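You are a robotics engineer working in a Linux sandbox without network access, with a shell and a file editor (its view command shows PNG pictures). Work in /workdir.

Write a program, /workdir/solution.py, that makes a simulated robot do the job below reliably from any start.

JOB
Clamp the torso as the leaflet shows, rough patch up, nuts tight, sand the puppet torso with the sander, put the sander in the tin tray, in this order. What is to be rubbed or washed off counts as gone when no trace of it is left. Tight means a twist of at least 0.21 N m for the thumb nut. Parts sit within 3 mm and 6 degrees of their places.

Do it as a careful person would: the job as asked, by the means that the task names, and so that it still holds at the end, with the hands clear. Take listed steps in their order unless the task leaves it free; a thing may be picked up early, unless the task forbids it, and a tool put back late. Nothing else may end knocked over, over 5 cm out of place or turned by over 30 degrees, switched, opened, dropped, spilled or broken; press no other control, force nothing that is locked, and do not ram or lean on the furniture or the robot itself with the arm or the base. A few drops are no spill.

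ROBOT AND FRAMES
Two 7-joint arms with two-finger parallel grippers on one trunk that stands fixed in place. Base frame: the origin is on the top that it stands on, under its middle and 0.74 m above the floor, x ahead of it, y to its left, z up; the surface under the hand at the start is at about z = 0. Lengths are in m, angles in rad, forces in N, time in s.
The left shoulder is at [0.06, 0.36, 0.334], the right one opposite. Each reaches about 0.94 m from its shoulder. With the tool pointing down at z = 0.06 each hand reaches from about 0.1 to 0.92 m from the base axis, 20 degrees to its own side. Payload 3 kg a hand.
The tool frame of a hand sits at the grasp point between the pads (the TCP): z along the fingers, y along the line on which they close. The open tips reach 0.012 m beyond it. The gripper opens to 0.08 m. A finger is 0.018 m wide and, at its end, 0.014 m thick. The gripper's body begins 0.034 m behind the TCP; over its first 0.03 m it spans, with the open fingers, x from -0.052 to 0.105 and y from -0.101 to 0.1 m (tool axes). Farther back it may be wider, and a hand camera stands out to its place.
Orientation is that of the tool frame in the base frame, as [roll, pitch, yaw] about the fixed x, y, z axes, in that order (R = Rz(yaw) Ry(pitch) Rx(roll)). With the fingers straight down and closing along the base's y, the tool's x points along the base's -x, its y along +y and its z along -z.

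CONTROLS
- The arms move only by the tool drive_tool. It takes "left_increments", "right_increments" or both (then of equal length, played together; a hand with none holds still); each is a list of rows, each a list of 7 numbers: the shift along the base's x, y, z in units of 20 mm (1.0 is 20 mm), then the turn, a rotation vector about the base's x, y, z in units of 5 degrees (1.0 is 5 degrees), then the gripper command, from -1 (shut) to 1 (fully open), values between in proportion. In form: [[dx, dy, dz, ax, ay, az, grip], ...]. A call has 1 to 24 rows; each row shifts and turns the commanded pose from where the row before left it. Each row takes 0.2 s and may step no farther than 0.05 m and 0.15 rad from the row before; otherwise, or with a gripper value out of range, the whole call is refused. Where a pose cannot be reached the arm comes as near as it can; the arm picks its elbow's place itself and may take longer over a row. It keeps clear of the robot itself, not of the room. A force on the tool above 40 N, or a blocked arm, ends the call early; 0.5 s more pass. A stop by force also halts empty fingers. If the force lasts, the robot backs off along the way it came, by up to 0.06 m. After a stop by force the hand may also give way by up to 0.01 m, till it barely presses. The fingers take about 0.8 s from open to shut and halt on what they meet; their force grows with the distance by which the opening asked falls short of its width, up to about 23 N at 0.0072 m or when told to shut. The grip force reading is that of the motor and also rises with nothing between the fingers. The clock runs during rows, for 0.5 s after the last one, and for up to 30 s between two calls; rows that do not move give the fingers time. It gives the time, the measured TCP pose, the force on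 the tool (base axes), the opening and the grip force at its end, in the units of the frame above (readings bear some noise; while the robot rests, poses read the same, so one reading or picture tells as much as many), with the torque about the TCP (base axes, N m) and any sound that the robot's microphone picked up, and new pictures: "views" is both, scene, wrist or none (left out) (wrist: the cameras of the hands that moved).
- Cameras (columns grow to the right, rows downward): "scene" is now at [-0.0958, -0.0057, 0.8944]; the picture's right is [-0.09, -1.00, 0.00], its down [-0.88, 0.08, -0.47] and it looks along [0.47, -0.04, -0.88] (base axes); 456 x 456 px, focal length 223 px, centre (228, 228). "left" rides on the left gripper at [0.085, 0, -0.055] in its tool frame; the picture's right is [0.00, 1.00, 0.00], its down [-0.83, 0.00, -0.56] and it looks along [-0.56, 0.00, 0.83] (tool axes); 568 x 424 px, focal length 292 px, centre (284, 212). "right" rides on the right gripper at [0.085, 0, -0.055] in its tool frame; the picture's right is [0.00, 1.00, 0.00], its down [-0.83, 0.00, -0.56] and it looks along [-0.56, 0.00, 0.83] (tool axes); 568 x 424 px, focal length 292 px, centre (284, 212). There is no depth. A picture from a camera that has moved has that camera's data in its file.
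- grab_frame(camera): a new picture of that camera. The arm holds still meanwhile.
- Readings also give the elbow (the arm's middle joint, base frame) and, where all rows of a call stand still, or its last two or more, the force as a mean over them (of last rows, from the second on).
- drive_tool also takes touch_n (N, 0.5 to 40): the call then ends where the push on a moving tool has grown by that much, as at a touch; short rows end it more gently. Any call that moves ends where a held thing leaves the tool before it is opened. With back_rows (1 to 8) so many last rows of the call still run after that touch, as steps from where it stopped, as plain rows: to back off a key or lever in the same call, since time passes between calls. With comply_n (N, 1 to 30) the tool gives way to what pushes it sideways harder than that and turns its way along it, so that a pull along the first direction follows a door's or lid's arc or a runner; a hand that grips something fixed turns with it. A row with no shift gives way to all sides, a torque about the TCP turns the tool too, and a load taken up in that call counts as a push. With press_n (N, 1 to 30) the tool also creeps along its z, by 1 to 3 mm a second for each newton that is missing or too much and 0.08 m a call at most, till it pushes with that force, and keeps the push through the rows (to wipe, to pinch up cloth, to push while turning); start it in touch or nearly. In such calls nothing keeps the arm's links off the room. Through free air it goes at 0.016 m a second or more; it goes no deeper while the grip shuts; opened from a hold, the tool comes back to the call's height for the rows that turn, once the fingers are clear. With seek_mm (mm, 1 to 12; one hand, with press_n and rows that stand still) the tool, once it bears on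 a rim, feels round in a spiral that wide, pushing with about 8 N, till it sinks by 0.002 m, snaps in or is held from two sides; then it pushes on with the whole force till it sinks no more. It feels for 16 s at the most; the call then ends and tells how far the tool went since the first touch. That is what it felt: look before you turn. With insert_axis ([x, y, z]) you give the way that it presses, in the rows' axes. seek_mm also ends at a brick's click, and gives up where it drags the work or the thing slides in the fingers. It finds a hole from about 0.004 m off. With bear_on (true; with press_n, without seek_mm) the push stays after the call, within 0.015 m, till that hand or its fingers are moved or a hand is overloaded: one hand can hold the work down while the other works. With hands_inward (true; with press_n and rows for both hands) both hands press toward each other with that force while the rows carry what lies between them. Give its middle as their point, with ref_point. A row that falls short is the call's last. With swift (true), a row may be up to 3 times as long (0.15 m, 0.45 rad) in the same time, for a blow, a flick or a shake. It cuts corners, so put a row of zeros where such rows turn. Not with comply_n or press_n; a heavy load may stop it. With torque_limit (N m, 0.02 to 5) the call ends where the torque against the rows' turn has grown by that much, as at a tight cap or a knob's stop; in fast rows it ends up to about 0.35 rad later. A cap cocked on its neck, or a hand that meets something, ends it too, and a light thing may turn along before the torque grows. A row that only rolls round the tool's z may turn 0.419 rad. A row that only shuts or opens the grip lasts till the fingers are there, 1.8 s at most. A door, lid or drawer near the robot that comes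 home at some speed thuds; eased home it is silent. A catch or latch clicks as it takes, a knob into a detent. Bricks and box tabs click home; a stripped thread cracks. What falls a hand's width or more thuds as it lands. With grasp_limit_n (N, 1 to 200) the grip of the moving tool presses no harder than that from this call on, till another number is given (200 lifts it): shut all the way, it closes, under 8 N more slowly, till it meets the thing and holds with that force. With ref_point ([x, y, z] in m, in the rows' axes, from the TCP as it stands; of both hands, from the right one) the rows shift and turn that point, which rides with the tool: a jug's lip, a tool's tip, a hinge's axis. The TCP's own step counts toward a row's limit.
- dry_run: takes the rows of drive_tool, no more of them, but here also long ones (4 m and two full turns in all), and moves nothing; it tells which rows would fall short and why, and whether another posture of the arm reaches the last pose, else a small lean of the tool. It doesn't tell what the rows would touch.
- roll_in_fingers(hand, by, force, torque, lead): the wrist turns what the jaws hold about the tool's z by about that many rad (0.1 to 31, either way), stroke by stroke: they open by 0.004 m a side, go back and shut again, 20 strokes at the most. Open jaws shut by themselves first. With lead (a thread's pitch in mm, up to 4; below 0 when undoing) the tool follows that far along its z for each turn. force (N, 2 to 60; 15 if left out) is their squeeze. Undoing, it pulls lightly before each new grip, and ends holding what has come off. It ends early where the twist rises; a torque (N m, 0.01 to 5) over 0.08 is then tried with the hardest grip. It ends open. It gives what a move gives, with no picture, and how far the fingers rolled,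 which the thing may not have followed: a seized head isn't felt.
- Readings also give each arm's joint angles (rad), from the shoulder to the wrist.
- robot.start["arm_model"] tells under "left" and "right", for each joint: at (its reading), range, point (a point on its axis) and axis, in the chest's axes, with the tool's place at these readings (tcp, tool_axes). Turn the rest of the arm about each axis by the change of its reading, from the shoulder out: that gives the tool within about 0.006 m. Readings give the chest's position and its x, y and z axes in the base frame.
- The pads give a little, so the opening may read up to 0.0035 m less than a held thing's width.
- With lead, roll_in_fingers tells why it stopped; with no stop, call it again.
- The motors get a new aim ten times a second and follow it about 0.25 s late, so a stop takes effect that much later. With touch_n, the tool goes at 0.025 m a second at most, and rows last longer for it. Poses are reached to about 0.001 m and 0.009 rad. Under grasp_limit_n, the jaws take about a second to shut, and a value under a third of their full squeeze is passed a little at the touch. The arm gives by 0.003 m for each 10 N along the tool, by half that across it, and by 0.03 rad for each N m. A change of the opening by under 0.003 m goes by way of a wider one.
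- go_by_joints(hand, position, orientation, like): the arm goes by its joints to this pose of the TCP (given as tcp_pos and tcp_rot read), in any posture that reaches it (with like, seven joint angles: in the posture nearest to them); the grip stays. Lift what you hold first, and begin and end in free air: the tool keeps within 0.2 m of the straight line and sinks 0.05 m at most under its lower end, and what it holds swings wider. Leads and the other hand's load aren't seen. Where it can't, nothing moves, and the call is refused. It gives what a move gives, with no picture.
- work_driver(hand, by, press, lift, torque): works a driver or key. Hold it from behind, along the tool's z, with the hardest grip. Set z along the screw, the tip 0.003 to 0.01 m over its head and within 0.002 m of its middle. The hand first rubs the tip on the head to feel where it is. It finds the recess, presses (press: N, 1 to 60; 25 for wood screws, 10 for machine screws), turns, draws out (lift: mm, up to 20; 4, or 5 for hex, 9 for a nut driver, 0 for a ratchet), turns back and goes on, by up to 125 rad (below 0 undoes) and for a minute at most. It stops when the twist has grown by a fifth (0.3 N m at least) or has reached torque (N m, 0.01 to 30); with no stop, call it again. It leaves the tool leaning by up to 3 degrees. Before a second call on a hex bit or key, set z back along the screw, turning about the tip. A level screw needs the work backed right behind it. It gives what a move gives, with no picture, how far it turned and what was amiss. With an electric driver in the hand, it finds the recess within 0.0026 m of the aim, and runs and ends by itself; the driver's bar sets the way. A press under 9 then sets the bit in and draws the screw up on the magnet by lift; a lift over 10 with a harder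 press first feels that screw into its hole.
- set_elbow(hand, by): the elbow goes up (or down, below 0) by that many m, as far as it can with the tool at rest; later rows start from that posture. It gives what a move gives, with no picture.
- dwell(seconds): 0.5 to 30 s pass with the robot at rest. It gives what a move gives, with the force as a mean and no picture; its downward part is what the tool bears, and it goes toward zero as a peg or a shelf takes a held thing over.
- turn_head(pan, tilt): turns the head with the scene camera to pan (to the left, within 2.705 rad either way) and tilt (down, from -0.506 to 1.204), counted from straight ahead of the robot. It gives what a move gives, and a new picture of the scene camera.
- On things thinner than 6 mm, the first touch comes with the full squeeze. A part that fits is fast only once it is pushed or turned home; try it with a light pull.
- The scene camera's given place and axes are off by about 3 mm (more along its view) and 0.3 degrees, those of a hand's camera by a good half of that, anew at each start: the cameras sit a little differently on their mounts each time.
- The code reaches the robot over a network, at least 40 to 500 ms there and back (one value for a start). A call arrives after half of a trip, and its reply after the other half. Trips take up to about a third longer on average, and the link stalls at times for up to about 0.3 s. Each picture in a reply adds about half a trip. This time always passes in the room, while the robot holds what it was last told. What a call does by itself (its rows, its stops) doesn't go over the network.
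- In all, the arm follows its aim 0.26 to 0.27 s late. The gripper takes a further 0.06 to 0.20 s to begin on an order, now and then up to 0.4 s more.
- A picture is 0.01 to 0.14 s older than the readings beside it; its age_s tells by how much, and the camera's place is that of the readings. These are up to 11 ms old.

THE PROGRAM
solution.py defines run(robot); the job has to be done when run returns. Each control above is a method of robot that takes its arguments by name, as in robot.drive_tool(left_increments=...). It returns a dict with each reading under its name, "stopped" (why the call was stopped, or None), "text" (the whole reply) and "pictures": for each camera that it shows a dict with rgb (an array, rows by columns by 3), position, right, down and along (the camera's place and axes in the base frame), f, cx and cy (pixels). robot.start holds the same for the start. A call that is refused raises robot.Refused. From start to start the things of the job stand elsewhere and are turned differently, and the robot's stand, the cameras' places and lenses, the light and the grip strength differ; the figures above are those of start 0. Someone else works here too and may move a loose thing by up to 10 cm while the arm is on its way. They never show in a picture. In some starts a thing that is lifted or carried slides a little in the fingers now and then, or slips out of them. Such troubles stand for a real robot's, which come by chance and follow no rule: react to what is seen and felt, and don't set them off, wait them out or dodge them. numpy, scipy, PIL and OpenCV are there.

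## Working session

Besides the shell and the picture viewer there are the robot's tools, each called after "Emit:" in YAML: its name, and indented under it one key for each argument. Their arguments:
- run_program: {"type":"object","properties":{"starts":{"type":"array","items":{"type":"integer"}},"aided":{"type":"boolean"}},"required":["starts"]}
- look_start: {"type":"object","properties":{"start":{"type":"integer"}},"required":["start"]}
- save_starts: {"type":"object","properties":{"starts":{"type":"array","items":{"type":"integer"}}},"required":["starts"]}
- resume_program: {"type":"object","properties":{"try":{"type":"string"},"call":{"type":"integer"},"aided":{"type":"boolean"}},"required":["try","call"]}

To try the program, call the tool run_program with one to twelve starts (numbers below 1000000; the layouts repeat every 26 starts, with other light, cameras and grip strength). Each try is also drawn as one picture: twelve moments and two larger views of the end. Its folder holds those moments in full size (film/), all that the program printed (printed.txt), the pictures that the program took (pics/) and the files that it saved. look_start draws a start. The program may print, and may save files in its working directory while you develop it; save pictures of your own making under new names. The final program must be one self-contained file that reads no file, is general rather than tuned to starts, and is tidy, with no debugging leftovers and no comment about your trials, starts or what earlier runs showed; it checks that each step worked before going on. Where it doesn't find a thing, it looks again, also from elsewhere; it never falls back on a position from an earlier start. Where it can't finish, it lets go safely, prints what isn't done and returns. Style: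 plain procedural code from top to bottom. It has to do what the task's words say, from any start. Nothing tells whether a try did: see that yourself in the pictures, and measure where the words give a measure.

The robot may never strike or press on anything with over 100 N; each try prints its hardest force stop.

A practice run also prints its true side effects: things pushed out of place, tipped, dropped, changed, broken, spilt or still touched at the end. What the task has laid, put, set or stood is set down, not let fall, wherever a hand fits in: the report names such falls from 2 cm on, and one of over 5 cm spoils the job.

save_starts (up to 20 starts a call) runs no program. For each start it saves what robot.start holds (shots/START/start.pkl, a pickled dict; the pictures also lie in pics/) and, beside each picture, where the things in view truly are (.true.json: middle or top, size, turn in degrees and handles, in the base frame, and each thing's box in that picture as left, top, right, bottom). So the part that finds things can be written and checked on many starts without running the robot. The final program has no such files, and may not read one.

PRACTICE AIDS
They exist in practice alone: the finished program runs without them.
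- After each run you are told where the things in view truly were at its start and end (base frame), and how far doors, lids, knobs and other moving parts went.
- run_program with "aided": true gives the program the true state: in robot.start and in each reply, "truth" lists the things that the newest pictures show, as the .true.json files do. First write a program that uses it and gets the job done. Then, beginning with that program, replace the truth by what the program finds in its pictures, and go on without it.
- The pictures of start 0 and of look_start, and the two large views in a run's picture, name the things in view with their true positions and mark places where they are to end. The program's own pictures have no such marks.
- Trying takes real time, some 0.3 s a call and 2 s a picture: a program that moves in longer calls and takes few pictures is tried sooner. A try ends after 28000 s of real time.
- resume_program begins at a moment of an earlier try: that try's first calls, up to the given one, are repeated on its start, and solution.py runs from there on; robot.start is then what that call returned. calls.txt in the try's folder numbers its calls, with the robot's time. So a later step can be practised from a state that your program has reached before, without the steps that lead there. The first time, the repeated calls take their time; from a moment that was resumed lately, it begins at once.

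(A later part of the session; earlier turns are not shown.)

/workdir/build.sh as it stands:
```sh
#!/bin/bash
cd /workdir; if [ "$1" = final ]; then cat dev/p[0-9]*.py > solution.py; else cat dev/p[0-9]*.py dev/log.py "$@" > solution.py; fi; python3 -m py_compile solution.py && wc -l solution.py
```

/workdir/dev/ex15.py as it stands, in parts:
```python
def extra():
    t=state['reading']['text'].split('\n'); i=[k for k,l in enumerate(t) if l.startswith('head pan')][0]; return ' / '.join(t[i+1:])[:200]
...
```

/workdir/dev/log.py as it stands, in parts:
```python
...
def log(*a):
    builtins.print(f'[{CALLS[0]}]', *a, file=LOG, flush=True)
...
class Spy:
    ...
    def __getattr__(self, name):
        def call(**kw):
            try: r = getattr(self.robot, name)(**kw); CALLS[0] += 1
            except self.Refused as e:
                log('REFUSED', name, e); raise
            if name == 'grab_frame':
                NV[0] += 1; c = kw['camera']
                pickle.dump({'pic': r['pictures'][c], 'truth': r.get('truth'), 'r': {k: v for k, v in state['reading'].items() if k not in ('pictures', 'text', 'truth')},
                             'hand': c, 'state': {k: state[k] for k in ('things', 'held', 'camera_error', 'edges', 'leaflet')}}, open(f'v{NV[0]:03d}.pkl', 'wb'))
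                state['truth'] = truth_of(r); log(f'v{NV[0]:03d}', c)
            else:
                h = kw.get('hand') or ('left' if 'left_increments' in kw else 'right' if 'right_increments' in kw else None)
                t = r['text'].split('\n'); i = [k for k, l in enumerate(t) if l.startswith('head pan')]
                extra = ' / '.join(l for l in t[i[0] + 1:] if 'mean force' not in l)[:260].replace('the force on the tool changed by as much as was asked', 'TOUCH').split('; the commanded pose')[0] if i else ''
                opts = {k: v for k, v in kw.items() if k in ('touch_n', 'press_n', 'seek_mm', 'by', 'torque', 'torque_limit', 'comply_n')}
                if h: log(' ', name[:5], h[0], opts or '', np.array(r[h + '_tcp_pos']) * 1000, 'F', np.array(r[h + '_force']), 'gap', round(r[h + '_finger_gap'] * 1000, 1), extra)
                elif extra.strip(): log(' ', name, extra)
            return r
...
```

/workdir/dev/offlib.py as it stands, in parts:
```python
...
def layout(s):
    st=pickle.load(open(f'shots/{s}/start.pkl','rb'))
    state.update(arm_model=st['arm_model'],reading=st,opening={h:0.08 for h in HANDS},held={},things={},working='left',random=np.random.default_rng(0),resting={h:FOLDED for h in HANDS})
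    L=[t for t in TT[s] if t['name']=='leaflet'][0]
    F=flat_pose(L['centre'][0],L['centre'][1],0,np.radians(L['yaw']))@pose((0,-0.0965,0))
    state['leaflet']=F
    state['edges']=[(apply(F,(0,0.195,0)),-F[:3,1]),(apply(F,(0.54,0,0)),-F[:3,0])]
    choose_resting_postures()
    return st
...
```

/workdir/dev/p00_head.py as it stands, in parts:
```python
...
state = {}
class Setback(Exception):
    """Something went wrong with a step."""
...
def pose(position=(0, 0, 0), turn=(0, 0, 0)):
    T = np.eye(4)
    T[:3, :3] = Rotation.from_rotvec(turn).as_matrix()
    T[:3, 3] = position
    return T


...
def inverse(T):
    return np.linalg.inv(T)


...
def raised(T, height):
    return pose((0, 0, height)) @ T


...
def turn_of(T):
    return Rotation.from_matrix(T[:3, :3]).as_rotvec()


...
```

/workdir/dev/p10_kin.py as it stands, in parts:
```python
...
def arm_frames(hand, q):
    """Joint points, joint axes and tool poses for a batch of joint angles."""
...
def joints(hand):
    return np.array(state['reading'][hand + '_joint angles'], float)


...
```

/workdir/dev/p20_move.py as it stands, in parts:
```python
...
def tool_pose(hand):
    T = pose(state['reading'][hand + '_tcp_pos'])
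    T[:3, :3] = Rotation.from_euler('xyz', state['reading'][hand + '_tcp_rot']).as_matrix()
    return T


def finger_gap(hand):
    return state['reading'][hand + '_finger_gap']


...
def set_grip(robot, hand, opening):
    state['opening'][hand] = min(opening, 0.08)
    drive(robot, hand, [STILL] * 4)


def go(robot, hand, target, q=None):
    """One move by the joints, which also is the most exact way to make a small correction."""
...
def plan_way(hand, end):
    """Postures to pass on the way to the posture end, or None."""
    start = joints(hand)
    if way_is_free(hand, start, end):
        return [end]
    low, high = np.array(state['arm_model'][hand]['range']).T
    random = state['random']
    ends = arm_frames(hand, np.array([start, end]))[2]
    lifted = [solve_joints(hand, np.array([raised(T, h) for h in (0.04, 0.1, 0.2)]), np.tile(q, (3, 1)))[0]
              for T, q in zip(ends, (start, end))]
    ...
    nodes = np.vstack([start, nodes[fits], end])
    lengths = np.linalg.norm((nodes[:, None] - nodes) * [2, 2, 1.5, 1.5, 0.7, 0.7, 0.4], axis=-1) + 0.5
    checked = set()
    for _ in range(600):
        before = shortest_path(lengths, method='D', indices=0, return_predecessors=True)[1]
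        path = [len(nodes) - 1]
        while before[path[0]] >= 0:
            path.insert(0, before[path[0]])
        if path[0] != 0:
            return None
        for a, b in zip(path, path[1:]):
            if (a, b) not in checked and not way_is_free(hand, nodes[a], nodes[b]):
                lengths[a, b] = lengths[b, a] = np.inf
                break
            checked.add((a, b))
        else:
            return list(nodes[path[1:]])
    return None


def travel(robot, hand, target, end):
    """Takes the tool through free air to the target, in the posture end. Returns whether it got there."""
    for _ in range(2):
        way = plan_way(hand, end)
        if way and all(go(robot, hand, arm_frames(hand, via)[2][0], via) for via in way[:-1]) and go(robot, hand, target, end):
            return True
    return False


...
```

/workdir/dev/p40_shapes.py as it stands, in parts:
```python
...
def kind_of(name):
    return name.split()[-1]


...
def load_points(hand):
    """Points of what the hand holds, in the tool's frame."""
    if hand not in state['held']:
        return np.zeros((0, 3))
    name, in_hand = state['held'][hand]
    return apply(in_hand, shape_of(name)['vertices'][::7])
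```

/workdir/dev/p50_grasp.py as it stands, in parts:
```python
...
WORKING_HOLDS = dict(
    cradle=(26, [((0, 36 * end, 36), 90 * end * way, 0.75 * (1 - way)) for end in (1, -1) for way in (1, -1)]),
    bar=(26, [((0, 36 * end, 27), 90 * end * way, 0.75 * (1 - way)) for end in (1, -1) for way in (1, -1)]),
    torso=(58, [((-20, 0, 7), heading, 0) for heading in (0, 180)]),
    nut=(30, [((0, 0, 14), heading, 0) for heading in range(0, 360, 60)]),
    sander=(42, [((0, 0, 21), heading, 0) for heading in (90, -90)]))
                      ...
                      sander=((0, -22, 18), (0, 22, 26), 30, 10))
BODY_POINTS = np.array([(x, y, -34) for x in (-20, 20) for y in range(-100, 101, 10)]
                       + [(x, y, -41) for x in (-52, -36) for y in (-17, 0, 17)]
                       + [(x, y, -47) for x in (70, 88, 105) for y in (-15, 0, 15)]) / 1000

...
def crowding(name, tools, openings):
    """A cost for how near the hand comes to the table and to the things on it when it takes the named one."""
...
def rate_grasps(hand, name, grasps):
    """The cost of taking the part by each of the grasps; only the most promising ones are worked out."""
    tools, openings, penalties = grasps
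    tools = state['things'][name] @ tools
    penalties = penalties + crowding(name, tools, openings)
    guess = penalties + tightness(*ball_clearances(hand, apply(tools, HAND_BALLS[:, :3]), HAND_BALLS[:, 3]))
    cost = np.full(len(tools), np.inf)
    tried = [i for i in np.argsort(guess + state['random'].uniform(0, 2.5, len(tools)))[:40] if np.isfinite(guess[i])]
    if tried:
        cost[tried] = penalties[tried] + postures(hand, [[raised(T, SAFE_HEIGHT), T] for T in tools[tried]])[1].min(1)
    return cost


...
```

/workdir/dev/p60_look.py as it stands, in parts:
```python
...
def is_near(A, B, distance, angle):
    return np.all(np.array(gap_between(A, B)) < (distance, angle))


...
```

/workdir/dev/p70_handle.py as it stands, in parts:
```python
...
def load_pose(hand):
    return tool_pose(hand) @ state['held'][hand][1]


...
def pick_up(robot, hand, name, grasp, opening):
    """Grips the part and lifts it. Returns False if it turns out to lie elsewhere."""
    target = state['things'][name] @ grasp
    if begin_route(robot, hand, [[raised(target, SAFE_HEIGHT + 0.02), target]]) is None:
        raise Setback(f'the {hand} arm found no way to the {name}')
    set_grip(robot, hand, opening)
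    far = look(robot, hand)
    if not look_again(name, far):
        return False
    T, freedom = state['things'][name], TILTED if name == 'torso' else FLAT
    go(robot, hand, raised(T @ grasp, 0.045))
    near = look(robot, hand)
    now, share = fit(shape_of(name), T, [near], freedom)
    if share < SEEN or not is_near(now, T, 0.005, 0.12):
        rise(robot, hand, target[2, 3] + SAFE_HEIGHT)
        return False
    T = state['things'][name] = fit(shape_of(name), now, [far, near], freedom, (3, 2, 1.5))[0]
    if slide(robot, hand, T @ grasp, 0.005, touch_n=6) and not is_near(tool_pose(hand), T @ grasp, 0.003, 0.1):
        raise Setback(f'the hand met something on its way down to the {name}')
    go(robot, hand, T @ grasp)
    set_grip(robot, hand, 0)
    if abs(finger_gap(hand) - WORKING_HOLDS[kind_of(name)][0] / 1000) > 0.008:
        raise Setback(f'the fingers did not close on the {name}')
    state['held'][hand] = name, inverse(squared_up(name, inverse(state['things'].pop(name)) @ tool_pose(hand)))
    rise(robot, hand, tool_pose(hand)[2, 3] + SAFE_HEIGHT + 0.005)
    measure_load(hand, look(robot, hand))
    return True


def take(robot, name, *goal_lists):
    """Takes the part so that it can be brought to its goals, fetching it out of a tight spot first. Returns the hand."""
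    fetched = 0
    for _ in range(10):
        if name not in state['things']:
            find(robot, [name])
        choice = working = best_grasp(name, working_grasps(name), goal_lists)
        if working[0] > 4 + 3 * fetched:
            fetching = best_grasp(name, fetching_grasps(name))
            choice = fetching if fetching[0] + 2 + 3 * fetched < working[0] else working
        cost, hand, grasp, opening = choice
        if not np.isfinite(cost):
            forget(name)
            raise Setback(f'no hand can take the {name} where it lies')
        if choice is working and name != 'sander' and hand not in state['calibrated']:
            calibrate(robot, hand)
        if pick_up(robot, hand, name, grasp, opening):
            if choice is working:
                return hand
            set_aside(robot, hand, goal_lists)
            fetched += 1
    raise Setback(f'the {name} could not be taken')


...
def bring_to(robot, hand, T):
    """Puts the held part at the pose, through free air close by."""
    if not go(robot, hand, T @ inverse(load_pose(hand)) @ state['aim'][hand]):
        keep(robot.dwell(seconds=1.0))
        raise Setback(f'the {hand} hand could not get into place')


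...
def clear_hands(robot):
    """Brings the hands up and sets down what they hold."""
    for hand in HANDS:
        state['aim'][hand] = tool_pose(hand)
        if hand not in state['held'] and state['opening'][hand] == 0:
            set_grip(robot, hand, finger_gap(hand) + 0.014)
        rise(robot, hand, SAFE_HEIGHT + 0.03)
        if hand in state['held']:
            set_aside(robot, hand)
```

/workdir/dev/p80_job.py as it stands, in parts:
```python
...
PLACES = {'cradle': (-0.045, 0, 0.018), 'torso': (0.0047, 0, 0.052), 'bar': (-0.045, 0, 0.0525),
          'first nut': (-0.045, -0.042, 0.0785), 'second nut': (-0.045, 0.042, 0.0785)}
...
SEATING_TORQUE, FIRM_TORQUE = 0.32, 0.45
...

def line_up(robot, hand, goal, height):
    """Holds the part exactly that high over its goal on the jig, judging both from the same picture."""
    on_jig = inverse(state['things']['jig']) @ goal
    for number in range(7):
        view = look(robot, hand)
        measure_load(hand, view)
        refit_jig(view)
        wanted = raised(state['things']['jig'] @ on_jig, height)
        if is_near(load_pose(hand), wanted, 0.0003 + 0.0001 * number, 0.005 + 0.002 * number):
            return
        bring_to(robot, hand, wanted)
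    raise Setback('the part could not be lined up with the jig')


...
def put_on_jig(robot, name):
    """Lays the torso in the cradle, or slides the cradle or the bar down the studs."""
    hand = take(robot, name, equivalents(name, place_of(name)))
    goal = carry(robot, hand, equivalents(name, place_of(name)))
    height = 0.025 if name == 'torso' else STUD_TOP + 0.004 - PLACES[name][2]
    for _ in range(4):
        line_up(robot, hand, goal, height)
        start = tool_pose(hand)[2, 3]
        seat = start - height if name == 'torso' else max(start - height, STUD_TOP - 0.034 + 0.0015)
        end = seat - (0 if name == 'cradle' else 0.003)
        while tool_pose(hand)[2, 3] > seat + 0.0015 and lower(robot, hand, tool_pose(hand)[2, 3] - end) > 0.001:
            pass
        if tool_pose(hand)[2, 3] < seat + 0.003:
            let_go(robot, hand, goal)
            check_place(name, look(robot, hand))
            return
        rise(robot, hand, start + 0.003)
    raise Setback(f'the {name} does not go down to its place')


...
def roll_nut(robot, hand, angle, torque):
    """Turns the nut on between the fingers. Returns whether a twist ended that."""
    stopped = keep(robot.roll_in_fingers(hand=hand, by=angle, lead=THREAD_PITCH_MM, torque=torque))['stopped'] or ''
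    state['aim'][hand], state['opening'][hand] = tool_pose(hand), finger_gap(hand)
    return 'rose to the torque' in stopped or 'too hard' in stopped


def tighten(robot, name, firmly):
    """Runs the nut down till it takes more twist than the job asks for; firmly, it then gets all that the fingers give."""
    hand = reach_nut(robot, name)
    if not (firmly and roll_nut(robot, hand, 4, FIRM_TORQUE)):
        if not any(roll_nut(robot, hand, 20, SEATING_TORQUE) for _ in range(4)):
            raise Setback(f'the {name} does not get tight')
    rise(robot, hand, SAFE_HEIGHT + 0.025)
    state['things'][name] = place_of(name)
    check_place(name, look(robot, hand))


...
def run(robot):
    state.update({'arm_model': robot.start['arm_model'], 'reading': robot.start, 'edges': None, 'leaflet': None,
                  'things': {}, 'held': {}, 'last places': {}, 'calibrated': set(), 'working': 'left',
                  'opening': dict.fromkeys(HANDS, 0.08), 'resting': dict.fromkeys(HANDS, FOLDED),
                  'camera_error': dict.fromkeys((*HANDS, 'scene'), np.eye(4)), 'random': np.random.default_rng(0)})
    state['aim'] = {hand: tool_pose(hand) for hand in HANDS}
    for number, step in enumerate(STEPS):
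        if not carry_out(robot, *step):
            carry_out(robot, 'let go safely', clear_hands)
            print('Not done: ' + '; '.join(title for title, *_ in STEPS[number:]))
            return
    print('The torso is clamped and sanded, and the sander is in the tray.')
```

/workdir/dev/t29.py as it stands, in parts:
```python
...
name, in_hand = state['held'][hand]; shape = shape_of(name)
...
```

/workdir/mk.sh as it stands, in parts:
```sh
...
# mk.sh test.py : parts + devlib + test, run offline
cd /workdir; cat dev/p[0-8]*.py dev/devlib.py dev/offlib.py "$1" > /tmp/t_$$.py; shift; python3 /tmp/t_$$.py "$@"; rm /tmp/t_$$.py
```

```bash
cd /workdir; python3 - <<'EOF'
import re
def sub(f,a,b,n=1):
    s=open(f).read(); assert s.count(a)>=1,(f,a); assert n!=1 or s.count(a)==1,(f,a,s.count(a)); open(f,'w').write(s.replace(a,b))
f='dev/p20_move.py'
sub(f,'''    for _ in range(2):
        way = plan_way(hand, end)
        if way and all(go(robot, hand, arm_frames(hand, via)[2][0], via) for via in way[:-1]) and go(robot, hand, target, end):
            return True
    return False
''','''    for stride in (0.8, 0.3):
        way = plan_way(hand, end)
        stops = [q for a, b in zip([joints(hand), *way], way)
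                 for q in np.linspace(a, b, 2 + int(np.linalg.norm((b - a) * [1, 1, 1, 1, 1, 1, 0.5]) / stride))[1:]]
        if way and all(go(robot, hand, arm_frames(hand, q)[2][0], q) for q in stops[:-1]) and go(robot, hand, target, end):
            return True
    return False
''')
sub(f,'"""Postures to pass on the way to the posture end, or None."""','"""Postures to pass on the way to the posture end; none if no way is found."""')
sub(f,'''        if path[0] != 0:
            return None''','''        if path[0] != 0:
            return []''')
sub(f,'''            return list(nodes[path[1:]])
    return None''','''            return list(nodes[path[1:]])
    return []''')
f='dev/p50_grasp.py'
sub(f,'''BODY_POINTS = np.array([(x, y, -34) for x in (-20, 20) for y in range(-100, 101, 10)]
                       + [(x, y, -41) for x in (-52, -36) for y in (-17, 0, 17)]
                       + [(x, y, -47) for x in (70, 88, 105) for y in (-15, 0, 15)]) / 1000''',
'''BODY_POINTS = np.array([(x, y, z) for xs, ys, z in ((range(-20, 21, 10), range(-100, 101, 10), -34),
                                                    (range(-52, -20, 11), range(-18, 19, 9), -41),
                                                    (range(69, 106, 9), range(-18, 19, 9), -47)) for x in xs for y in ys]) / 1000''')
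sub(f,'''    penalties = penalties + crowding(name, tools, openings)
''','''    penalties = penalties + crowding(name, tools, openings)
    for failed in state['failed grasps']:
        penalties += 8 * (np.linalg.norm((tools - failed)[:, :3] * [0.05, 0.05, 0.05, 1], axis=(1, 2)) < 0.025)
''')
f='dev/p70_handle.py'
sub(f,'''        raise Setback(f'the hand met something on its way down to the {name}')
    go(robot, hand, T @ grasp)
    set_grip(robot, hand, 0)
    if abs(finger_gap(hand) - WORKING_HOLDS[kind_of(name)][0] / 1000) > 0.008:
''','''        state['failed grasps'].append(T @ grasp)
        raise Setback(f'the hand met something on its way down to the {name}')
    go(robot, hand, T @ grasp)
    set_grip(robot, hand, 0)
    if abs(finger_gap(hand) - WORKING_HOLDS[kind_of(name)][0] / 1000) > 0.012:
        state['failed grasps'].append(T @ grasp)
''')
sub(f,'''        if choice is working and name != 'sander' and hand not in state['calibrated']:''','''        if hand not in state['calibrated']:''')
sub(f,'''    if not go(robot, hand, T @ inverse(load_pose(hand)) @ state['aim'][hand]):''','''    if not go(robot, hand, T @ inverse(state['held'][hand][1])):''')
sub(f,'''        if hand not in state['held'] and state['opening'][hand] == 0:''','''        if hand not in state['held']:''')
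f='dev/p80_job.py'
sub(f,'''        if is_near(load_pose(hand), wanted, 0.0003 + 0.0001 * number, 0.005 + 0.002 * number):
            return
        bring_to(robot, hand, wanted)
''','''        if is_near(load_pose(hand), wanted, 0.0004 + 0.00015 * number, 0.005 + 0.002 * number):
            return
        if is_near(load_pose(hand), wanted, 0.004, 0.1):
            bring_to(robot, hand, raised(wanted, 0.01))
        bring_to(robot, hand, wanted)
''')
sub(f,'''        line_up(robot, hand, goal, height)
        start =''','''        line_up(robot, hand, goal, height)
        if name == 'torso' and np.isinf(crowding(name, raised(tool_pose(hand), -height)[None], np.array([0.07]))[0]):
            raise Setback('the torso has slid so far in the fingers that the hand would meet the studs')
        start =''')
sub(f,"STUD_TOP + 0.004 - PLACES[name][2]","STUD_TOP + 0.003 - PLACES[name][2]")
sub(f,'''    state['aim'][hand], state['opening'][hand] = tool_pose(hand), finger_gap(hand)
''','''    state['aim'][hand], state['opening'][hand] = tool_pose(hand), finger_gap(hand)
    if 'force' in stopped or 'hold nothing' in stopped:
        raise Setback('turning the nut was cut short: ' + stopped)
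''')
sub(f,'''    if not (firmly and roll_nut(robot, hand, 4, FIRM_TORQUE)):
        if not any(roll_nut(robot, hand, 20, SEATING_TORQUE) for _ in range(4)):
''','''    centred = tool_pose(hand)[:3, 3]
    if not (firmly and roll_nut(robot, hand, 4, FIRM_TORQUE)):
        if firmly:
            go(robot, hand, pose(centred, turn_of(tool_pose(hand))))
        if not any(roll_nut(robot, hand, 20, SEATING_TORQUE) for _ in range(4)):
''')
sub(f,"'last places': {}, ","'last places': {}, 'failed grasps': [], ")
sub('dev/offlib.py',"things={},working","things={},**{'failed grasps':[]},working")
sub('dev/log.py',"if h: log(' ', name[:5]","if h and (name != 'go_by_joints' or extra.strip() or np.abs(np.array(r[h + '_joint angles']) - kw['like']).max() > 0.35 or r[h + '_tcp_pos'][2] < 0.125): log(' ', name[:5]")
sub('dev/log.py',"'gap', round(r[h + '_finger_gap'] * 1000, 1), extra)","'gap', round(r[h + '_finger_gap'] * 1000, 1), extra, f\"UNLIKE {np.array(r[h + '_joint angles'])} {np.array(kw['like'])}\" if 'like' in kw and np.abs(np.array(r[h + '_joint angles']) - kw['like']).max() > 0.35 else '')")
sub('dev/log.py',"if 'mean force' not in l)","if 'mean force' not in l and 'stops so far' not in l)")
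EOF
./build.sh
```

```text
1485 solution.py
```

Emit:
run_program:
  starts: [2,3,4,6,7,8,9,10,11,12]
  aided: true

```text
start 2: the program ran to its end; ended at 213 s after 125 calls; force stops 0; side effects: none; picture: runs/035_start2/film.png
truly, at the start (base frame, m): waist cradle middle [0.129, -0.072, 0.017], turned 161.0 degrees; puppet torso middle [0.239, 0.307, 0.025], turned 125.0 degrees; clamp bar middle [0.296, -0.303, 0.013], turned -118.0 degrees; thumb nut middle [0.291, -0.382, 0.009], turned 22.0 degrees; thumb nut middle [0.389, -0.209, 0.009], turned 91.0 degrees; sander middle [0.484, -0.16, 0.016], turned 51.0 degrees; jig tray top [0.465, -0.307, 0.004], turned -87.0 degrees; leaflet middle [0.534, 0.05, 0.133], turned -54.0 degrees; tin tray middle [0.465, -0.307, 0.009], turned -87.0 degrees; torso rest middle [0.211, 0.214, 0.014], turned -71.0 degrees
truly, at the end (base frame, m): waist cradle middle [0.26, -0.055, 0.035], turned 126.0 degrees; puppet torso middle [0.589, -0.312, 0.023], turned -75.0 degrees; clamp bar middle [0.296, -0.303, 0.013], turned -118.0 degrees; thumb nut middle [0.291, -0.382, 0.009], turned 22.0 degrees; thumb nut middle [0.389, -0.209, 0.009], turned 91.0 degrees; sander middle [0.484, -0.16, 0.016], turned 51.0 degrees; jig tray top [0.465, -0.307, 0.004], turned -87.0 degrees; tin tray middle [0.465, -0.307, 0.009], turned -87.0 degrees; leaflet middle [0.534, 0.05, 0.133], turned -54.0 degrees
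[103] Setback in "lay the torso in the cradle": the torso is not seen in the fingers as it should be
[104] Setback in "lay the torso in the cradle": there is no free place for the torso
[105] Setback in "lay the torso in the cradle": there is no free place for the torso
[106] Setback in "lay the torso in the cradle": there is no free place for the torso
[107] Setback in "lay the torso in the cradle": there is no free place for the torso
[108] Setback in "lay the torso in the cradle": there is no free place for the torso
[109] Setback in "let go safely": there is no free place for the torso
[110] Setback in "let go safely": there is no free place for the torso
[111] Setback in "let go safely": there is no free place for the torso
[112] Setback in "let go safely": there is no free place for the torso
[113] Setback in "let go safely": there is no free place for the torso
[125] Not done: lay the torso in the cradle; put the bar over the torso; start the first nut; run the first nut down; start the second nut; run the second nut down; tighten the first nut; tighten the second nut; sand the rough patch; put the sander in the tray; take the hands clear

start 3: the program ran to its end; ended at 457 s after 289 calls; force stops 0; side effects: none; picture: runs/035_start3/film.png
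truly, at the start (base frame, m): waist cradle middle [0.183, 0.121, 0.017], turned 30.0 degrees; puppet torso middle [0.342, 0.308, 0.023], turned -79.0 degrees; clamp bar middle [0.108, -0.203, 0.013], turned -123.0 degrees; sander middle [0.342, -0.258, 0.016], turned -27.0 degrees; jig tray top [0.31, -0.416, 0.004], turned -60.0 degrees; leaflet middle [0.554, -0.13, 0.133], turned -99.0 degrees; torso rest middle [0.435, 0.186, 0.014], turned -99.0 degrees
truly, at the end (base frame, m): waist cradle middle [0.286, -0.011, 0.035], turned 81.0 degrees; puppet torso middle [0.278, -0.06, 0.052], turned -99.0 degrees; clamp bar middle [0.158, -0.275, 0.013], turned -145.0 degrees; thumb nut middle [0.255, -0.291, 0.009], turned 59.0 degrees; thumb nut middle [0.134, -0.124, 0.009], turned 1.0 degrees; sander middle [0.342, -0.258, 0.016], turned -27.0 degrees; jig tray top [0.31, -0.416, 0.004], turned -60.0 degrees; tin tray middle [0.31, -0.416, 0.009], turned -60.0 degrees
[83] Setback in "lay the torso in the cradle": the torso slipped out of the fingers
[160] Setback in "lay the torso in the cradle": the torso has slid so far in the fingers that the hand would meet the studs
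[212] Setback in "put the bar over the torso": the bar slipped out of the fingers
[236] Setback in "put the bar over the torso": no hand can take the bar where it lies
[248] Setback in "put the bar over the torso": no hand can take the bar where it lies
[259] Setback in "put the bar over the torso": no hand can take the bar where it lies
[270] Setback in "put the bar over the torso": no hand can take the bar where it lies
[281] Setback in "put the bar over the torso": no hand can take the bar where it lies
[283] Not done: put the bar over the torso; start the first nut; run the first nut down; start the second nut; run the second nut down; tighten the first nut; tighten the second nut; sand the rough patch; put the sander in the tray; take the hands clear

start 4: the program ran to its end; ended at 322 s after 193 calls; force stops 0; side effects: none; picture: runs/035_start4/film.png
truly, at the start (base frame, m): waist cradle middle [0.137, -0.094, 0.017], turned -141.0 degrees; puppet torso middle [0.216, 0.236, 0.031], turned -71.0 degrees; clamp bar middle [0.211, -0.272, 0.013], turned -120.0 degrees; thumb nut middle [0.373, -0.284, 0.009], turned 135.0 degrees; thumb nut middle [0.254, -0.391, 0.009], turned -85.0 degrees; sander middle [0.511, -0.198, 0.016], turned 59.0 degrees; jig tray top [0.504, -0.415, 0.004], turned -130.0 degrees; leaflet middle [0.534, 0.05, 0.133], turned -54.0 degrees; tin tray middle [0.504, -0.415, 0.009], turned -130.0 degrees
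truly, at the end (base frame, m): waist cradle middle [0.26, -0.055, 0.035], turned -55.0 degrees; puppet torso middle [0.597, -0.306, 0.023], turned -60.0 degrees; clamp bar middle [0.211, -0.272, 0.013], turned -120.0 degrees; thumb nut middle [0.373, -0.284, 0.009], turned 135.0 degrees; thumb nut middle [0.254, -0.391, 0.009], turned -85.0 degrees; sander middle [0.511, -0.198, 0.016], turned 59.0 degrees; jig tray top [0.504, -0.415, 0.004], turned -130.0 degrees; tin tray middle [0.504, -0.415, 0.009], turned -130.0 degrees; leaflet middle [0.534, 0.05, 0.133], turned -54.0 degrees
[117] Setback in "lay the torso in the cradle": the torso has slid so far in the fingers that the hand would meet the studs
[119] Setback in "lay the torso in the cradle": there is no free place for the torso
[120] Setback in "lay the torso in the cradle": the right arm found no way to bring the torso
[141] Setback in "lay the torso in the cradle": the torso slipped out of the fingers
[170] Setback in "lay the torso in the cradle": the torso has slid so far in the fingers that the hand would meet the studs
[191] Setback in "lay the torso in the cradle": the torso slipped out of the fingers
[193] Not done: lay the torso in the cradle; put the bar over the torso; start the first nut; run the first nut down; start the second nut; run the second nut down; tighten the first nut; tighten the second nut; sand the rough patch; put the sander in the tray; take the hands clear

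start 6: the program ran to its end; ended at 1393 s after 355 calls; force stops 1, the hardest at 40 N; side effects: none; picture: runs/035_start6/film.png
truly, at the start (base frame, m): waist cradle middle [0.173, 0.091, 0.017], turned 169.0 degrees; puppet torso middle [0.429, 0.239, 0.03], turned 121.0 degrees; clamp bar middle [0.187, -0.198, 0.013], turned -113.0 degrees; thumb nut middle [0.209, -0.001, 0.009], turned 131.0 degrees; thumb nut middle [0.252, -0.149, 0.009], turned -67.0 degrees; sander middle [0.368, -0.204, 0.016], turned 2.0 degrees; jig tray top [0.44, -0.345, 0.004], turned -120.0 degrees; leaflet middle [0.625, -0.059, 0.133], turned -99.0 degrees; torso rest middle [0.439, 0.248, 0.014], turned -131.0 degrees; tin tray middle [0.44, -0.345, 0.009], turned -120.0 degrees
truly, at the end (base frame, m): waist cradle middle [0.357, 0.061, 0.035], turned 80.0 degrees; puppet torso middle [0.349, 0.014, 0.052], turned -99.0 degrees; clamp bar middle [0.356, 0.06, 0.065], turned -99.0 degrees; thumb nut middle [0.315, 0.067, 0.086], turned 72.0 degrees; thumb nut middle [0.398, 0.054, 0.086], turned -65.0 degrees; sander middle [0.436, -0.348, 0.02], turned -60.0 degrees; jig tray top [0.44, -0.345, 0.004], turned -120.0 degrees
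[89] Setback in "lay the torso in the cradle": the place to set it down is not free
[254] Setback in "tighten the first nut": turning the nut was cut short: the force on the tool passed its limit at 40 N (the readings are from after the stop); the commanded pose is now the measured one
[355] The torso is clamped and sanded, and the sander is in the tray.

start 7: the program ran to its end; ended at 333 s after 211 calls; force stops 0; side effects: none; picture: runs/035_start7/film.png
truly, at the start (base frame, m): waist cradle middle [0.142, -0.086, 0.017], turned 8.0 degrees; puppet torso middle [0.114, 0.169, 0.031], turned -90.0 degrees; clamp bar middle [0.259, -0.434, 0.013], turned 16.0 degrees; thumb nut middle [0.226, -0.213, 0.009], turned -137.0 degrees; thumb nut middle [0.242, -0.278, 0.009], turned -27.0 degrees; sander middle [0.411, -0.255, 0.016], turned -67.0 degrees; jig tray top [0.486, -0.397, 0.004], turned -23.0 degrees; leaflet middle [0.539, 0.044, 0.133], turned -53.0 degrees; tin tray middle [0.486, -0.397, 0.009], turned -23.0 degrees
truly, at the end (base frame, m): waist cradle middle [0.259, -0.055, 0.035], turned -55.0 degrees; puppet torso middle [0.253, 0.163, 0.023], turned -40.0 degrees; clamp bar middle [0.259, -0.434, 0.013], turned 16.0 degrees; thumb nut middle [0.226, -0.213, 0.009], turned -137.0 degrees; thumb nut middle [0.242, -0.278, 0.009], turned -27.0 degrees; sander middle [0.411, -0.255, 0.016], turned -67.0 degrees; torso rest middle [0.111, 0.169, 0.014], turned -93.0 degrees; leaflet middle [0.539, 0.044, 0.133], turned -53.0 degrees
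[116] Setback in "lay the torso in the cradle": the torso is not seen in the fingers as it should be
[123] Setback in "lay the torso in the cradle": the torso is not seen in the fingers as it should be
[131] Setback in "lay the torso in the cradle": the torso is not seen in the fingers as it should be
[135] Setback in "lay the torso in the cradle": the torso is not seen in the fingers as it should be
[167] Setback in "lay the torso in the cradle": the torso has slid so far in the fingers that the hand would meet the studs
[201] Setback in "lay the torso in the cradle": the torso has slid so far in the fingers that the hand would meet the studs
[211] Not done: lay the torso in the cradle; put the bar over the torso; start the first nut; run the first nut down; start the second nut; run the second nut down; tighten the first nut; tighten the second nut; sand the rough patch; put the sander in the tray; take the hands clear

start 8: the program ran to its end; ended at 1530 s after 479 calls; force stops 0; side effects: none; picture: runs/035_start8/film.png
truly, at the start (base frame, m): waist cradle middle [0.268, 0.01, 0.017], turned 152.0 degrees; puppet torso middle [0.574, 0.123, 0.024], turned 112.0 degrees; clamp bar middle [0.245, -0.368, 0.013], turned -40.0 degrees; thumb nut middle [0.277, -0.091, 0.009], turned 108.0 degrees; sander middle [0.34, -0.429, 0.016], turned -20.0 degrees; jig tray top [0.41, -0.57, 0.004], turned -86.0 degrees; torso rest middle [0.519, 0.047, 0.014], turned -84.0 degrees; leaflet middle [0.625, -0.272, 0.133], turned -99.0 degrees; tin tray middle [0.41, -0.57, 0.009], turned -86.0 degrees
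truly, at the end (base frame, m): waist cradle middle [0.357, -0.152, 0.035], turned -99.0 degrees; puppet torso middle [0.349, -0.198, 0.052], turned -99.0 degrees; clamp bar middle [0.357, -0.151, 0.065], turned 81.0 degrees; thumb nut middle [0.315, -0.145, 0.086], turned 79.0 degrees; thumb nut middle [0.398, -0.159, 0.086], turned -39.0 degrees; sander middle [0.411, -0.571, 0.02], turned -57.0 degrees; jig tray top [0.41, -0.57, 0.004], turned -86.0 degrees
[108] Setback in "lay the torso in the cradle": the torso has slid so far in the fingers that the hand would meet the studs
[147] Setback in "put the bar over the torso": the left arm found no way to the bar
[473] The torso is clamped and sanded, and the sander is in the tray.

start 9: the program ran to its end; ended at 432 s after 181 calls; force stops 0; side effects: none; picture: runs/035_start9/film.png
truly, at the start (base frame, m): waist cradle middle [0.384, 0.132, 0.017], turned 45.0 degrees; puppet torso middle [0.504, 0.254, 0.032], turned -91.0 degrees; clamp bar middle [0.292, -0.247, 0.013], turned 57.0 degrees; thumb nut middle [0.13, -0.081, 0.009], turned -151.0 degrees; thumb nut middle [0.226, -0.376, 0.009], turned 154.0 degrees; sander middle [0.431, -0.257, 0.016], turned -29.0 degrees; jig tray top [0.421, -0.409, 0.004], turned -138.0 degrees; torso rest middle [0.517, 0.235, 0.014], turned -81.0 degrees; leaflet middle [0.625, -0.13, 0.133], turned -99.0 degrees; tin tray middle [0.421, -0.409, 0.009], turned -138.0 degrees
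truly, at the end (base frame, m): waist cradle middle [0.357, -0.01, 0.035], turned 81.0 degrees; puppet torso middle [0.349, -0.059, 0.052], turned -99.0 degrees; clamp bar middle [0.358, -0.011, 0.065], turned 80.0 degrees; thumb nut middle [0.315, -0.003, 0.086], turned -148.0 degrees; sander middle [0.431, -0.257, 0.016], turned -29.0 degrees; jig tray top [0.421, -0.409, 0.004], turned -138.0 degrees; tin tray middle [0.421, -0.409, 0.009], turned -138.0 degrees
[149] Setback in "start the second nut": the left arm found no way to the second nut
[151] Setback in "start the second nut": the left arm found no way to the second nut
[153] Setback in "start the second nut": the left arm found no way to the second nut
[155] Setback in "start the second nut": the left arm found no way to the second nut
[157] Setback in "start the second nut": the left arm found no way to the second nut
[159] Setback in "start the second nut": the left arm found no way to the second nut
[161] Not done: start the second nut; run the second nut down; tighten the first nut; tighten the second nut; sand the rough patch; put the sander in the tray; take the hands clear

start 10: the program ran to its end; ended at 1009 s after 389 calls; force stops 0; side effects: none; picture: runs/035_start10/film.png
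truly, at the start (base frame, m): waist cradle middle [0.205, 0.12, 0.017], turned 55.0 degrees; puppet torso middle [0.481, 0.306, 0.031], turned -92.0 degrees; clamp bar middle [0.16, -0.215, 0.013], turned -8.0 degrees; thumb nut middle [0.236, -0.104, 0.009], turned 134.0 degrees; thumb nut middle [0.179, 0.025, 0.009], turned -7.0 degrees; sander middle [0.403, -0.19, 0.016], turned 1.0 degrees; jig tray top [0.337, -0.329, 0.004], turned -52.0 degrees; leaflet middle [0.625, -0.06, 0.133], turned -99.0 degrees; torso rest middle [0.481, 0.307, 0.014], turned -92.0 degrees
truly, at the end (base frame, m): waist cradle middle [0.357, 0.06, 0.035], turned 81.0 degrees; puppet torso middle [0.349, 0.011, 0.052], turned -99.0 degrees; clamp bar middle [0.357, 0.06, 0.065], turned 80.0 degrees; thumb nut middle [0.315, 0.067, 0.086], turned 116.0 degrees; thumb nut middle [0.398, 0.054, 0.086], turned -71.0 degrees; sander middle [0.338, -0.329, 0.02], turned -173.0 degrees; jig tray top [0.337, -0.329, 0.004], turned -52.0 degrees
[388] The torso is clamped and sanded, and the sander is in the tray.

start 11: the program ran to its end; ended at 1147 s after 332 calls; force stops 1, the hardest at 40 N; side effects: none; picture: runs/035_start11/film.png
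truly, at the start (base frame, m): waist cradle middle [0.199, 0.041, 0.017], turned -6.0 degrees; puppet torso middle [0.477, 0.324, 0.024], turned 132.0 degrees; clamp bar middle [0.319, -0.18, 0.013], turned 120.0 degrees; thumb nut middle [0.104, -0.143, 0.009], turned 83.0 degrees; sander middle [0.444, -0.182, 0.016], turned 2.0 degrees; jig tray top [0.423, -0.372, 0.004], turned -85.0 degrees; leaflet middle [0.625, -0.06, 0.133], turned -99.0 degrees; torso rest middle [0.534, 0.28, 0.014], turned -115.0 degrees
truly, at the end (base frame, m): waist cradle middle [0.357, 0.061, 0.035], turned 81.0 degrees; puppet torso middle [0.349, 0.011, 0.052], turned -99.0 degrees; clamp bar middle [0.356, 0.06, 0.065], turned 81.0 degrees; thumb nut middle [0.315, 0.067, 0.086], turned 80.0 degrees; thumb nut middle [0.398, 0.054, 0.086], turned -165.0 degrees; sander middle [0.423, -0.373, 0.02], turned -55.0 degrees; jig tray top [0.423, -0.372, 0.004], turned -85.0 degrees
[202] Setback in "run the second nut down": turning the nut was cut short: the force on the tool passed its limit at 40 N (the readings are from after the stop); the commanded pose is now the measured one
[332] The torso is clamped and sanded, and the sander is in the tray.

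start 12: the program ran to its end; ended at 263 s after 159 calls; force stops 0; side effects: jig torso is still touched; picture: runs/035_start12/film.png
truly, at the start (base frame, m): waist cradle middle [0.193, 0.025, 0.017], turned -51.0 degrees; puppet torso middle [0.202, 0.238, 0.032], turned 5.0 degrees; clamp bar middle [0.383, -0.278, 0.013], turned -2.0 degrees; thumb nut middle [0.213, -0.281, 0.009], turned 176.0 degrees; sander middle [0.472, -0.15, 0.016], turned 36.0 degrees; jig tray top [0.582, -0.295, 0.004], turned -80.0 degrees; tin tray middle [0.582, -0.295, 0.009], turned -80.0 degrees; leaflet middle [0.534, 0.05, 0.133], turned -54.0 degrees; torso rest middle [0.212, 0.22, 0.014], turned -28.0 degrees
truly, at the end (base frame, m): waist cradle middle [0.26, -0.055, 0.035], turned 126.0 degrees; puppet torso middle [0.288, 0.099, 0.143], turned 14.0 degrees; clamp bar middle [0.383, -0.278, 0.013], turned -2.0 degrees; thumb nut middle [0.213, -0.281, 0.009], turned 176.0 degrees; torso rest middle [0.213, 0.212, 0.014], turned -34.0 degrees; leaflet middle [0.534, 0.05, 0.133], turned -54.0 degrees
[122] Setback in "lay the torso in the cradle": the torso is not seen in the fingers as it should be
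[129] Setback in "lay the torso in the cradle": the torso is not seen in the fingers as it should be
[133] Setback in "lay the torso in the cradle": the torso is not seen in the fingers as it should be
[137] Setback in "lay the torso in the cradle": the torso is not seen in the fingers as it should be
[138] Setback in "lay the torso in the cradle": there is no free place for the torso
[142] Setback in "lay the torso in the cradle": the torso is not seen in the fingers as it should be
[143] Setback in "let go safely": the right arm found no way to bring the torso
[147] Setback in "let go safely": the torso is not seen in the fingers as it should be
[148] Setback in "let go safely": the right arm found no way to bring the torso
[154] Setback in "let go safely": the torso is not seen in the fingers as it should be
[155] Setback in "let go safely": there is no free place for the torso
[159] Setback in "let go safely": the torso is not seen in the fingers as it should be
[159] Not done: lay the torso in the cradle; put the bar over the torso; start the first nut; run the first nut down; start the second nut; run the second nut down; tighten the first nut; tighten the second nut; sand the rough patch; put the sander in the tray; take the hands clear
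```

```bash
cd /workdir; for s in 2 7 12 4; do echo == $s; cut -c1-170 runs/035_start$s/log.txt | awk '/===== lay/{f=1} f' | grep -E "load|PRINT|search torso|best_grasp.*n=900|gap [0-9.]+ *$|TOUCH" | grep -v "go_by" | awk '{ if ($2=="drive") { g=$NF; if (g==last) next; last=g }; print }' | head -32; done
```

```text
== 2
[86]   drive r  [254.  292.8 166.6] F [0.  0.5 0.5] gap 76.0  
[88] search torso 0.96 [239.3 307.9  25.7] r[ 10.    8.  125.1] err [0.3 0.9 0.7] yaw 125/125.0 tilt 10/13
[94]   drive r  [252.1 291.8  30.9] F [-0.8 -0.3  0.3] gap 56.9  
[97] load torso 0.76 moved [3.9 0.7 0.4] r[ 0.  -0.3  0.1] err [0.8 0.5 0.1] yaw 125/125.0 tilt 12/12
[103] PRINT Setback in "lay the torso in the cradle": the torso is not seen in the fingers as it should be
[104]   drive l  [383.4 189.6 715.9] F [-0.9 -0.6 -0.5] gap 53.2  
[104] PRINT Setback in "lay the torso in the cradle": there is no free place for the torso
[105]   drive l  [383.4 189.5 715.8] F [ 0.2 -0.5  0.1] gap 67.3  
[105] PRINT Setback in "lay the torso in the cradle": there is no free place for the torso
[106]   drive l  [383.4 189.5 715.8] F [-0.5 -0.5  0. ] gap 80.1  
[106] PRINT Setback in "lay the torso in the cradle": there is no free place for the torso
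[107] PRINT Setback in "lay the torso in the cradle": there is no free place for the torso
[108] PRINT Setback in "lay the torso in the cradle": there is no free place for the torso
[109] PRINT Setback in "let go safely": there is no free place for the torso
[110] PRINT Setback in "let go safely": there is no free place for the torso
[111] PRINT Setback in "let go safely": there is no free place for the torso
[112] PRINT Setback in "let go safely": there is no free place for the torso
[113] PRINT Setback in "let go safely": there is no free place for the torso
[118] load torso 0.88 moved [ 7.  -1.9  0.7] r[-0.2 -5.  -0.2] err [1.  1.3 0.5] yaw -75/-75.0 tilt 5/5
[120]   drive r {'touch_n': 3} [ 580.7 -281.6   31.3] F [-0.6  0.1 -1. ] gap 55.5 stopped in row 6 (right hand): TOUCH 
[121]   drive r  [ 580.7 -281.6   30.9] F [ 0.2  0.4 -0.2] gap 69.6  
[123]   drive l  [383.4 189.6 715.8] F [ 0.3 -0.2 -0.2] gap 80.1  
[124]   drive r  [ 579.4 -281.   139.5] F [ 0.  -0.1  0.1] gap 79.4  
[125] PRINT Not done: lay the torso in the cradle; put the bar over the torso; start the first nut; run the first nut down; start the second nut; run the second nut down;
== 7
[86] best_grasp torso n=900 cost 3.0 right
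[105]   drive r  [115.3 191.1 169.7] F [-0.5 -0.1 -0.3] gap 80.3  
[107] search torso 0.85 [114.1 167.7  32. ] r[ -2.2   0.1 -90.5] err [ 0.1 -1.3  1. ] yaw -91/-90.0 tilt 2/1
[113]   drive r  [115.  189.2  35.6] F [-0.8 -0.9  1.8] gap 57.4  
[116] PRINT Setback in "lay the torso in the cradle": the torso is not seen in the fingers as it should be
[117]   drive l  [383.2 189.7 715.8] F [ 0.1 -0.4 -0.1] gap 53.3  
[123] PRINT Setback in "lay the torso in the cradle": the torso is not seen in the fingers as it should be
[124]   drive l  [383.2 189.8 715.8] F [-0.1  0.4  0.3] gap 67.2  
[131] PRINT Setback in "lay the torso in the cradle": the torso is not seen in the fingers as it should be
[132]   drive l  [383.2 189.8 715.7] F [ 0.4  0.  -0.2] gap 80.1  
[135] PRINT Setback in "lay the torso in the cradle": the torso is not seen in the fingers as it should be
[139] load torso 0.76 moved [ 8.8 -1.3 -2. ] r[ 0.8 -9.4 -0. ] err [ 0.1 -1.6  0.6] yaw 176/176.0 tilt 10/10
[141]   drive r {'touch_n': 3} [285.1 110.9  27.6] F [ 0.   0.2 -1.2] gap 55.7 stopped in row 6 (right hand): TOUCH 
[142]   drive r  [285.  110.9  27.6] F [ 0.3 -0.5 -0.1] gap 69.6  
[145]   drive r  [274.3 109.8 165.3] F [-0.1 -0.5  0.3] gap 75.8  
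[147] search torso 0.96 [256.8 111.4  23. ] r[  6.5   0.9 176.1] err [ 0.8 -1.6  0. ] yaw 176/176.0 tilt 4/4
[153]   drive r  [276.5 110.2  28.4] F [-0.4 -0.3  0.2] gap 59.8  
[154]   drive r  [276.5 107.8 148.1] F [-0.4 -0.7 -1. ] gap 57.6  
[156] load torso 0.79 moved [ 2.8 -1.3  0.4] r[-1.1 -1.3 -0. ] err [-0.2 -0.9  0.1] yaw 176/176.0 tilt 3/3
[160] load torso 0.74 moved [ 1.2  1.4 -0.2] r[-0.1 -0.1 -0.1] err [ 0.2 -0.4 -0.1] yaw -55/-55.0 tilt 0/0
[163] load torso 0.78 moved [ 0.  -0.1  0.3] r[0.1 0.1 0.1] err [ 0.3 -0.5 -0.3] yaw -54/-54.0 tilt 0/0
[167] load torso 0.79 moved [ 0.  0. -0.] r[-0.  0. -0.] err [ 0.3 -0.4  0.1] yaw -54/-54.0 tilt 0/0
[167] PRINT Setback in "lay the torso in the cradle": the torso has slid so far in the fingers that the hand would meet the studs
[168]   drive l  [383.2 189.7 715.7] F [-0.6 -0.3  0.1] gap 80.1  
[169]   drive r  [274.7 -77.1 145.4] F [-0.3 -0.5 -0.9] gap 57.6  
[173] load torso 0.82 moved [-1.8 -1.1 -0.2] r[-0.1 -0.2 -0.1] err [ 0.3 -1.5 -0.1] yaw 130/130.0 tilt 0/0
[175]   drive r {'touch_n': 3} [ 533.2 -260.5   30.1] F [-0.3 -0.2  0.1] gap 57.7 stopped in row 6 (right hand): TOUCH 
[176]   drive r  [ 532.8 -260.2   30.1] F [ 0.1 -0.8 -0.7] gap 71.2  
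[179]   drive r  [ 531.5 -259.7  165.2] F [-0.5 -0.3 -0.4] gap 76.9  
[181] search torso 0.95 [ 519.7 -245.2   23.3] r[  4.9  -2.2 130.8] err [ 0.7 -1.2  0.3] yaw 131/131.0 tilt 4/4
[187]   drive r  [ 532.5 -260.9   29.5] F [ 0.6 -0.2  0.4] gap 58.4  
[190] load torso 0.84 moved [ 0.7 -1.4  0.6] r[-1.8 -0.3  0.2] err [-0.4 -1.4  0.1] yaw 131/131.0 tilt 4/4
== 12
[108] best_grasp torso n=900 cost 3.7 right
[111]   drive r  [181.5 242.5 164.5] F [ 0.2 -0.4 -0.4] gap 79.9  
[113] search torso 0.94 [201.9 238.6  32.1] r[2.3 0.4 4.7] err [-0.1  0.6  0.1] yaw 5/5.0 tilt 2/2
[119]   drive r  [180.9 236.8  34.8] F [ 0.4  0.1 -0.4] gap 57.1  
[122] PRINT Setback in "lay the torso in the cradle": the torso is not seen in the fingers as it should be
[123]   drive l  [383.7 189.1 715.9] F [-0.4 -0.3  0. ] gap 80.0  
[129] PRINT Setback in "lay the torso in the cradle": the torso is not seen in the fingers as it should be
[133] PRINT Setback in "lay the torso in the cradle": the torso is not seen in the fingers as it should be
[137] PRINT Setback in "lay the torso in the cradle": the torso is not seen in the fingers as it should be
[138] PRINT Setback in "lay the torso in the cradle": there is no free place for the torso
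[142] PRINT Setback in "lay the torso in the cradle": the torso is not seen in the fingers as it should be
[143] PRINT Setback in "let go safely": the right arm found no way to bring the torso
[147] PRINT Setback in "let go safely": the torso is not seen in the fingers as it should be
[148] PRINT Setback in "let go safely": the right arm found no way to bring the torso
[154] PRINT Setback in "let go safely": the torso is not seen in the fingers as it should be
[155] PRINT Setback in "let go safely": there is no free place for the torso
[159] PRINT Setback in "let go safely": the torso is not seen in the fingers as it should be
[159] PRINT Not done: lay the torso in the cradle; put the bar over the torso; start the first nut; run the first nut down; start the second nut; run the second nut down;
== 4
[95]   drive r  [212.5 254.3 170.9] F [ 0.3 -0.5  0.2] gap 76.2  
[97] search torso 0.95 [215.7 236.   31.7] r[ -0.9  -1.4 -70.6] err [-0.3 -0.   0.7] yaw -71/-71.0 tilt 2/1
[103]   drive r  [209.2 255.2  38.5] F [ 0.5  0.5 -0.6] gap 56.8  
[106] load torso 0.83 moved [ 2.7  0.7 -0. ] r[ 0.  -0.4 -0.4] err [-1.2  0.4  0.7] yaw -70/-70.0 tilt 1/1
[110] load torso 0.77 moved [ 0.2 -0.3  0.2] r[-0.1  0.  -0. ] err [-0.7  0.1  0.4] yaw -54/-54.0 tilt 0/0
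[113] load torso 0.84 moved [0.  0.  0.1] r[-0.1 -0.  -0. ] err [-0.3  0.2  0.6] yaw -55/-55.0 tilt 0/0
[117] load torso 0.84 moved [ 0.  -0.  -0.1] r[ 0.1 -0.1  0. ] err [-0.   0.  -0.3] yaw -54/-54.0 tilt 0/0
[117] PRINT Setback in "lay the torso in the cradle": the torso has slid so far in the fingers that the hand would meet the studs
[118]   drive l  [383.3 189.3 716.1] F [ 0.  -0.3 -0.4] gap 53.3  
[119]   drive r  [275.3 -76.4 145.4] F [-1.   0.4 -1.5] gap 56.8  
[119] PRINT Setback in "lay the torso in the cradle": there is no free place for the torso
[120]   drive l  [383.3 189.2 716.1] F [ 0.2  1.1 -0.5] gap 67.2  
[120] PRINT Setback in "lay the torso in the cradle": the right arm found no way to bring the torso
[121]   drive l  [383.3 189.2 716. ] F [-0.3  0.4 -0.3] gap 79.7  
[126] load torso 0.88 moved [ 0.  -1.1 -0.3] r[-0.1 -0.1  0. ] err [-0.6 -0.2  0.2] yaw 131/131.0 tilt 0/0
[128]   drive r {'touch_n': 3} [ 630.9 -335.2   30.8] F [ 0.3 -0.2 -1.1] gap 57.1 stopped in row 6 (right hand): TOUCH 
[129]   drive r  [ 630.9 -334.    30.5] F [ 0.1  1.1 -0.5] gap 71.1  
[132]   drive r  [ 627.9 -332.3  164.8] F [0.  0.5 0.4] gap 75.9  
[134] search torso 0.97 [ 616.6 -318.7   23.3] r[  4.9  -2.7 130.7] err [-0.4 -0.7  0.3] yaw 131/131.0 tilt 4/4
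[140]   drive r  [ 629.7 -334.    28.3] F [-0.3 -0.1 -0.4] gap 57.4  
[141] PRINT Setback in "lay the torso in the cradle": the torso slipped out of the fingers
[142]   drive l  [383.3 189.2 716. ] F [ 0.2  0.8 -0.1] gap 79.7  
[143]   drive r  [ 628.9 -333.6  132.5] F [0.1 0.7 0.8] gap 14.0  
[148] search torso 0.94 [ 617.5 -322.    22.7] r[  4.1  -1.7 129.1] 
[151]   drive r  [ 630.2 -337.1  163.6] F [-0.4 -0.2  0.2] gap 75.5  
[153] search torso 0.94 [ 616.7 -321.7   23.4] r[  5.   -2.4 129.1] err [-0.3 -0.7  0.4] yaw 129/129.0 tilt 4/4
[159]   drive r  [ 629.8 -337.8   28. ] F [-0.2  0.3 -0.7] gap 57.2  
[162] load torso 0.87 moved [ 3.2 -0.7  0.1] r[-0.6 -0.6  0. ] err [-0.5 -0.2  0.3] yaw 129/129.0 tilt 4/4
[167] load torso 0.82 moved [5.1 0.9 0.7] r[ 0.1 -3.5  0.1] err [-0.4  0.4 -0. ] yaw -54/-54.0 tilt 3/4
[170] load torso 0.88 moved [ 0.   0.1 -0.3] r[0.1 0.1 0. ] err [-0.3  0.1  0.9] yaw -54/-54.0 tilt 0/0
[170] PRINT Setback in "lay the torso in the cradle": the torso has slid so far in the fingers that the hand would meet the studs
[171]   drive l  [383.3 189.4 716. ] F [ 0.5 -0.3 -1.1] gap 79.7  
```

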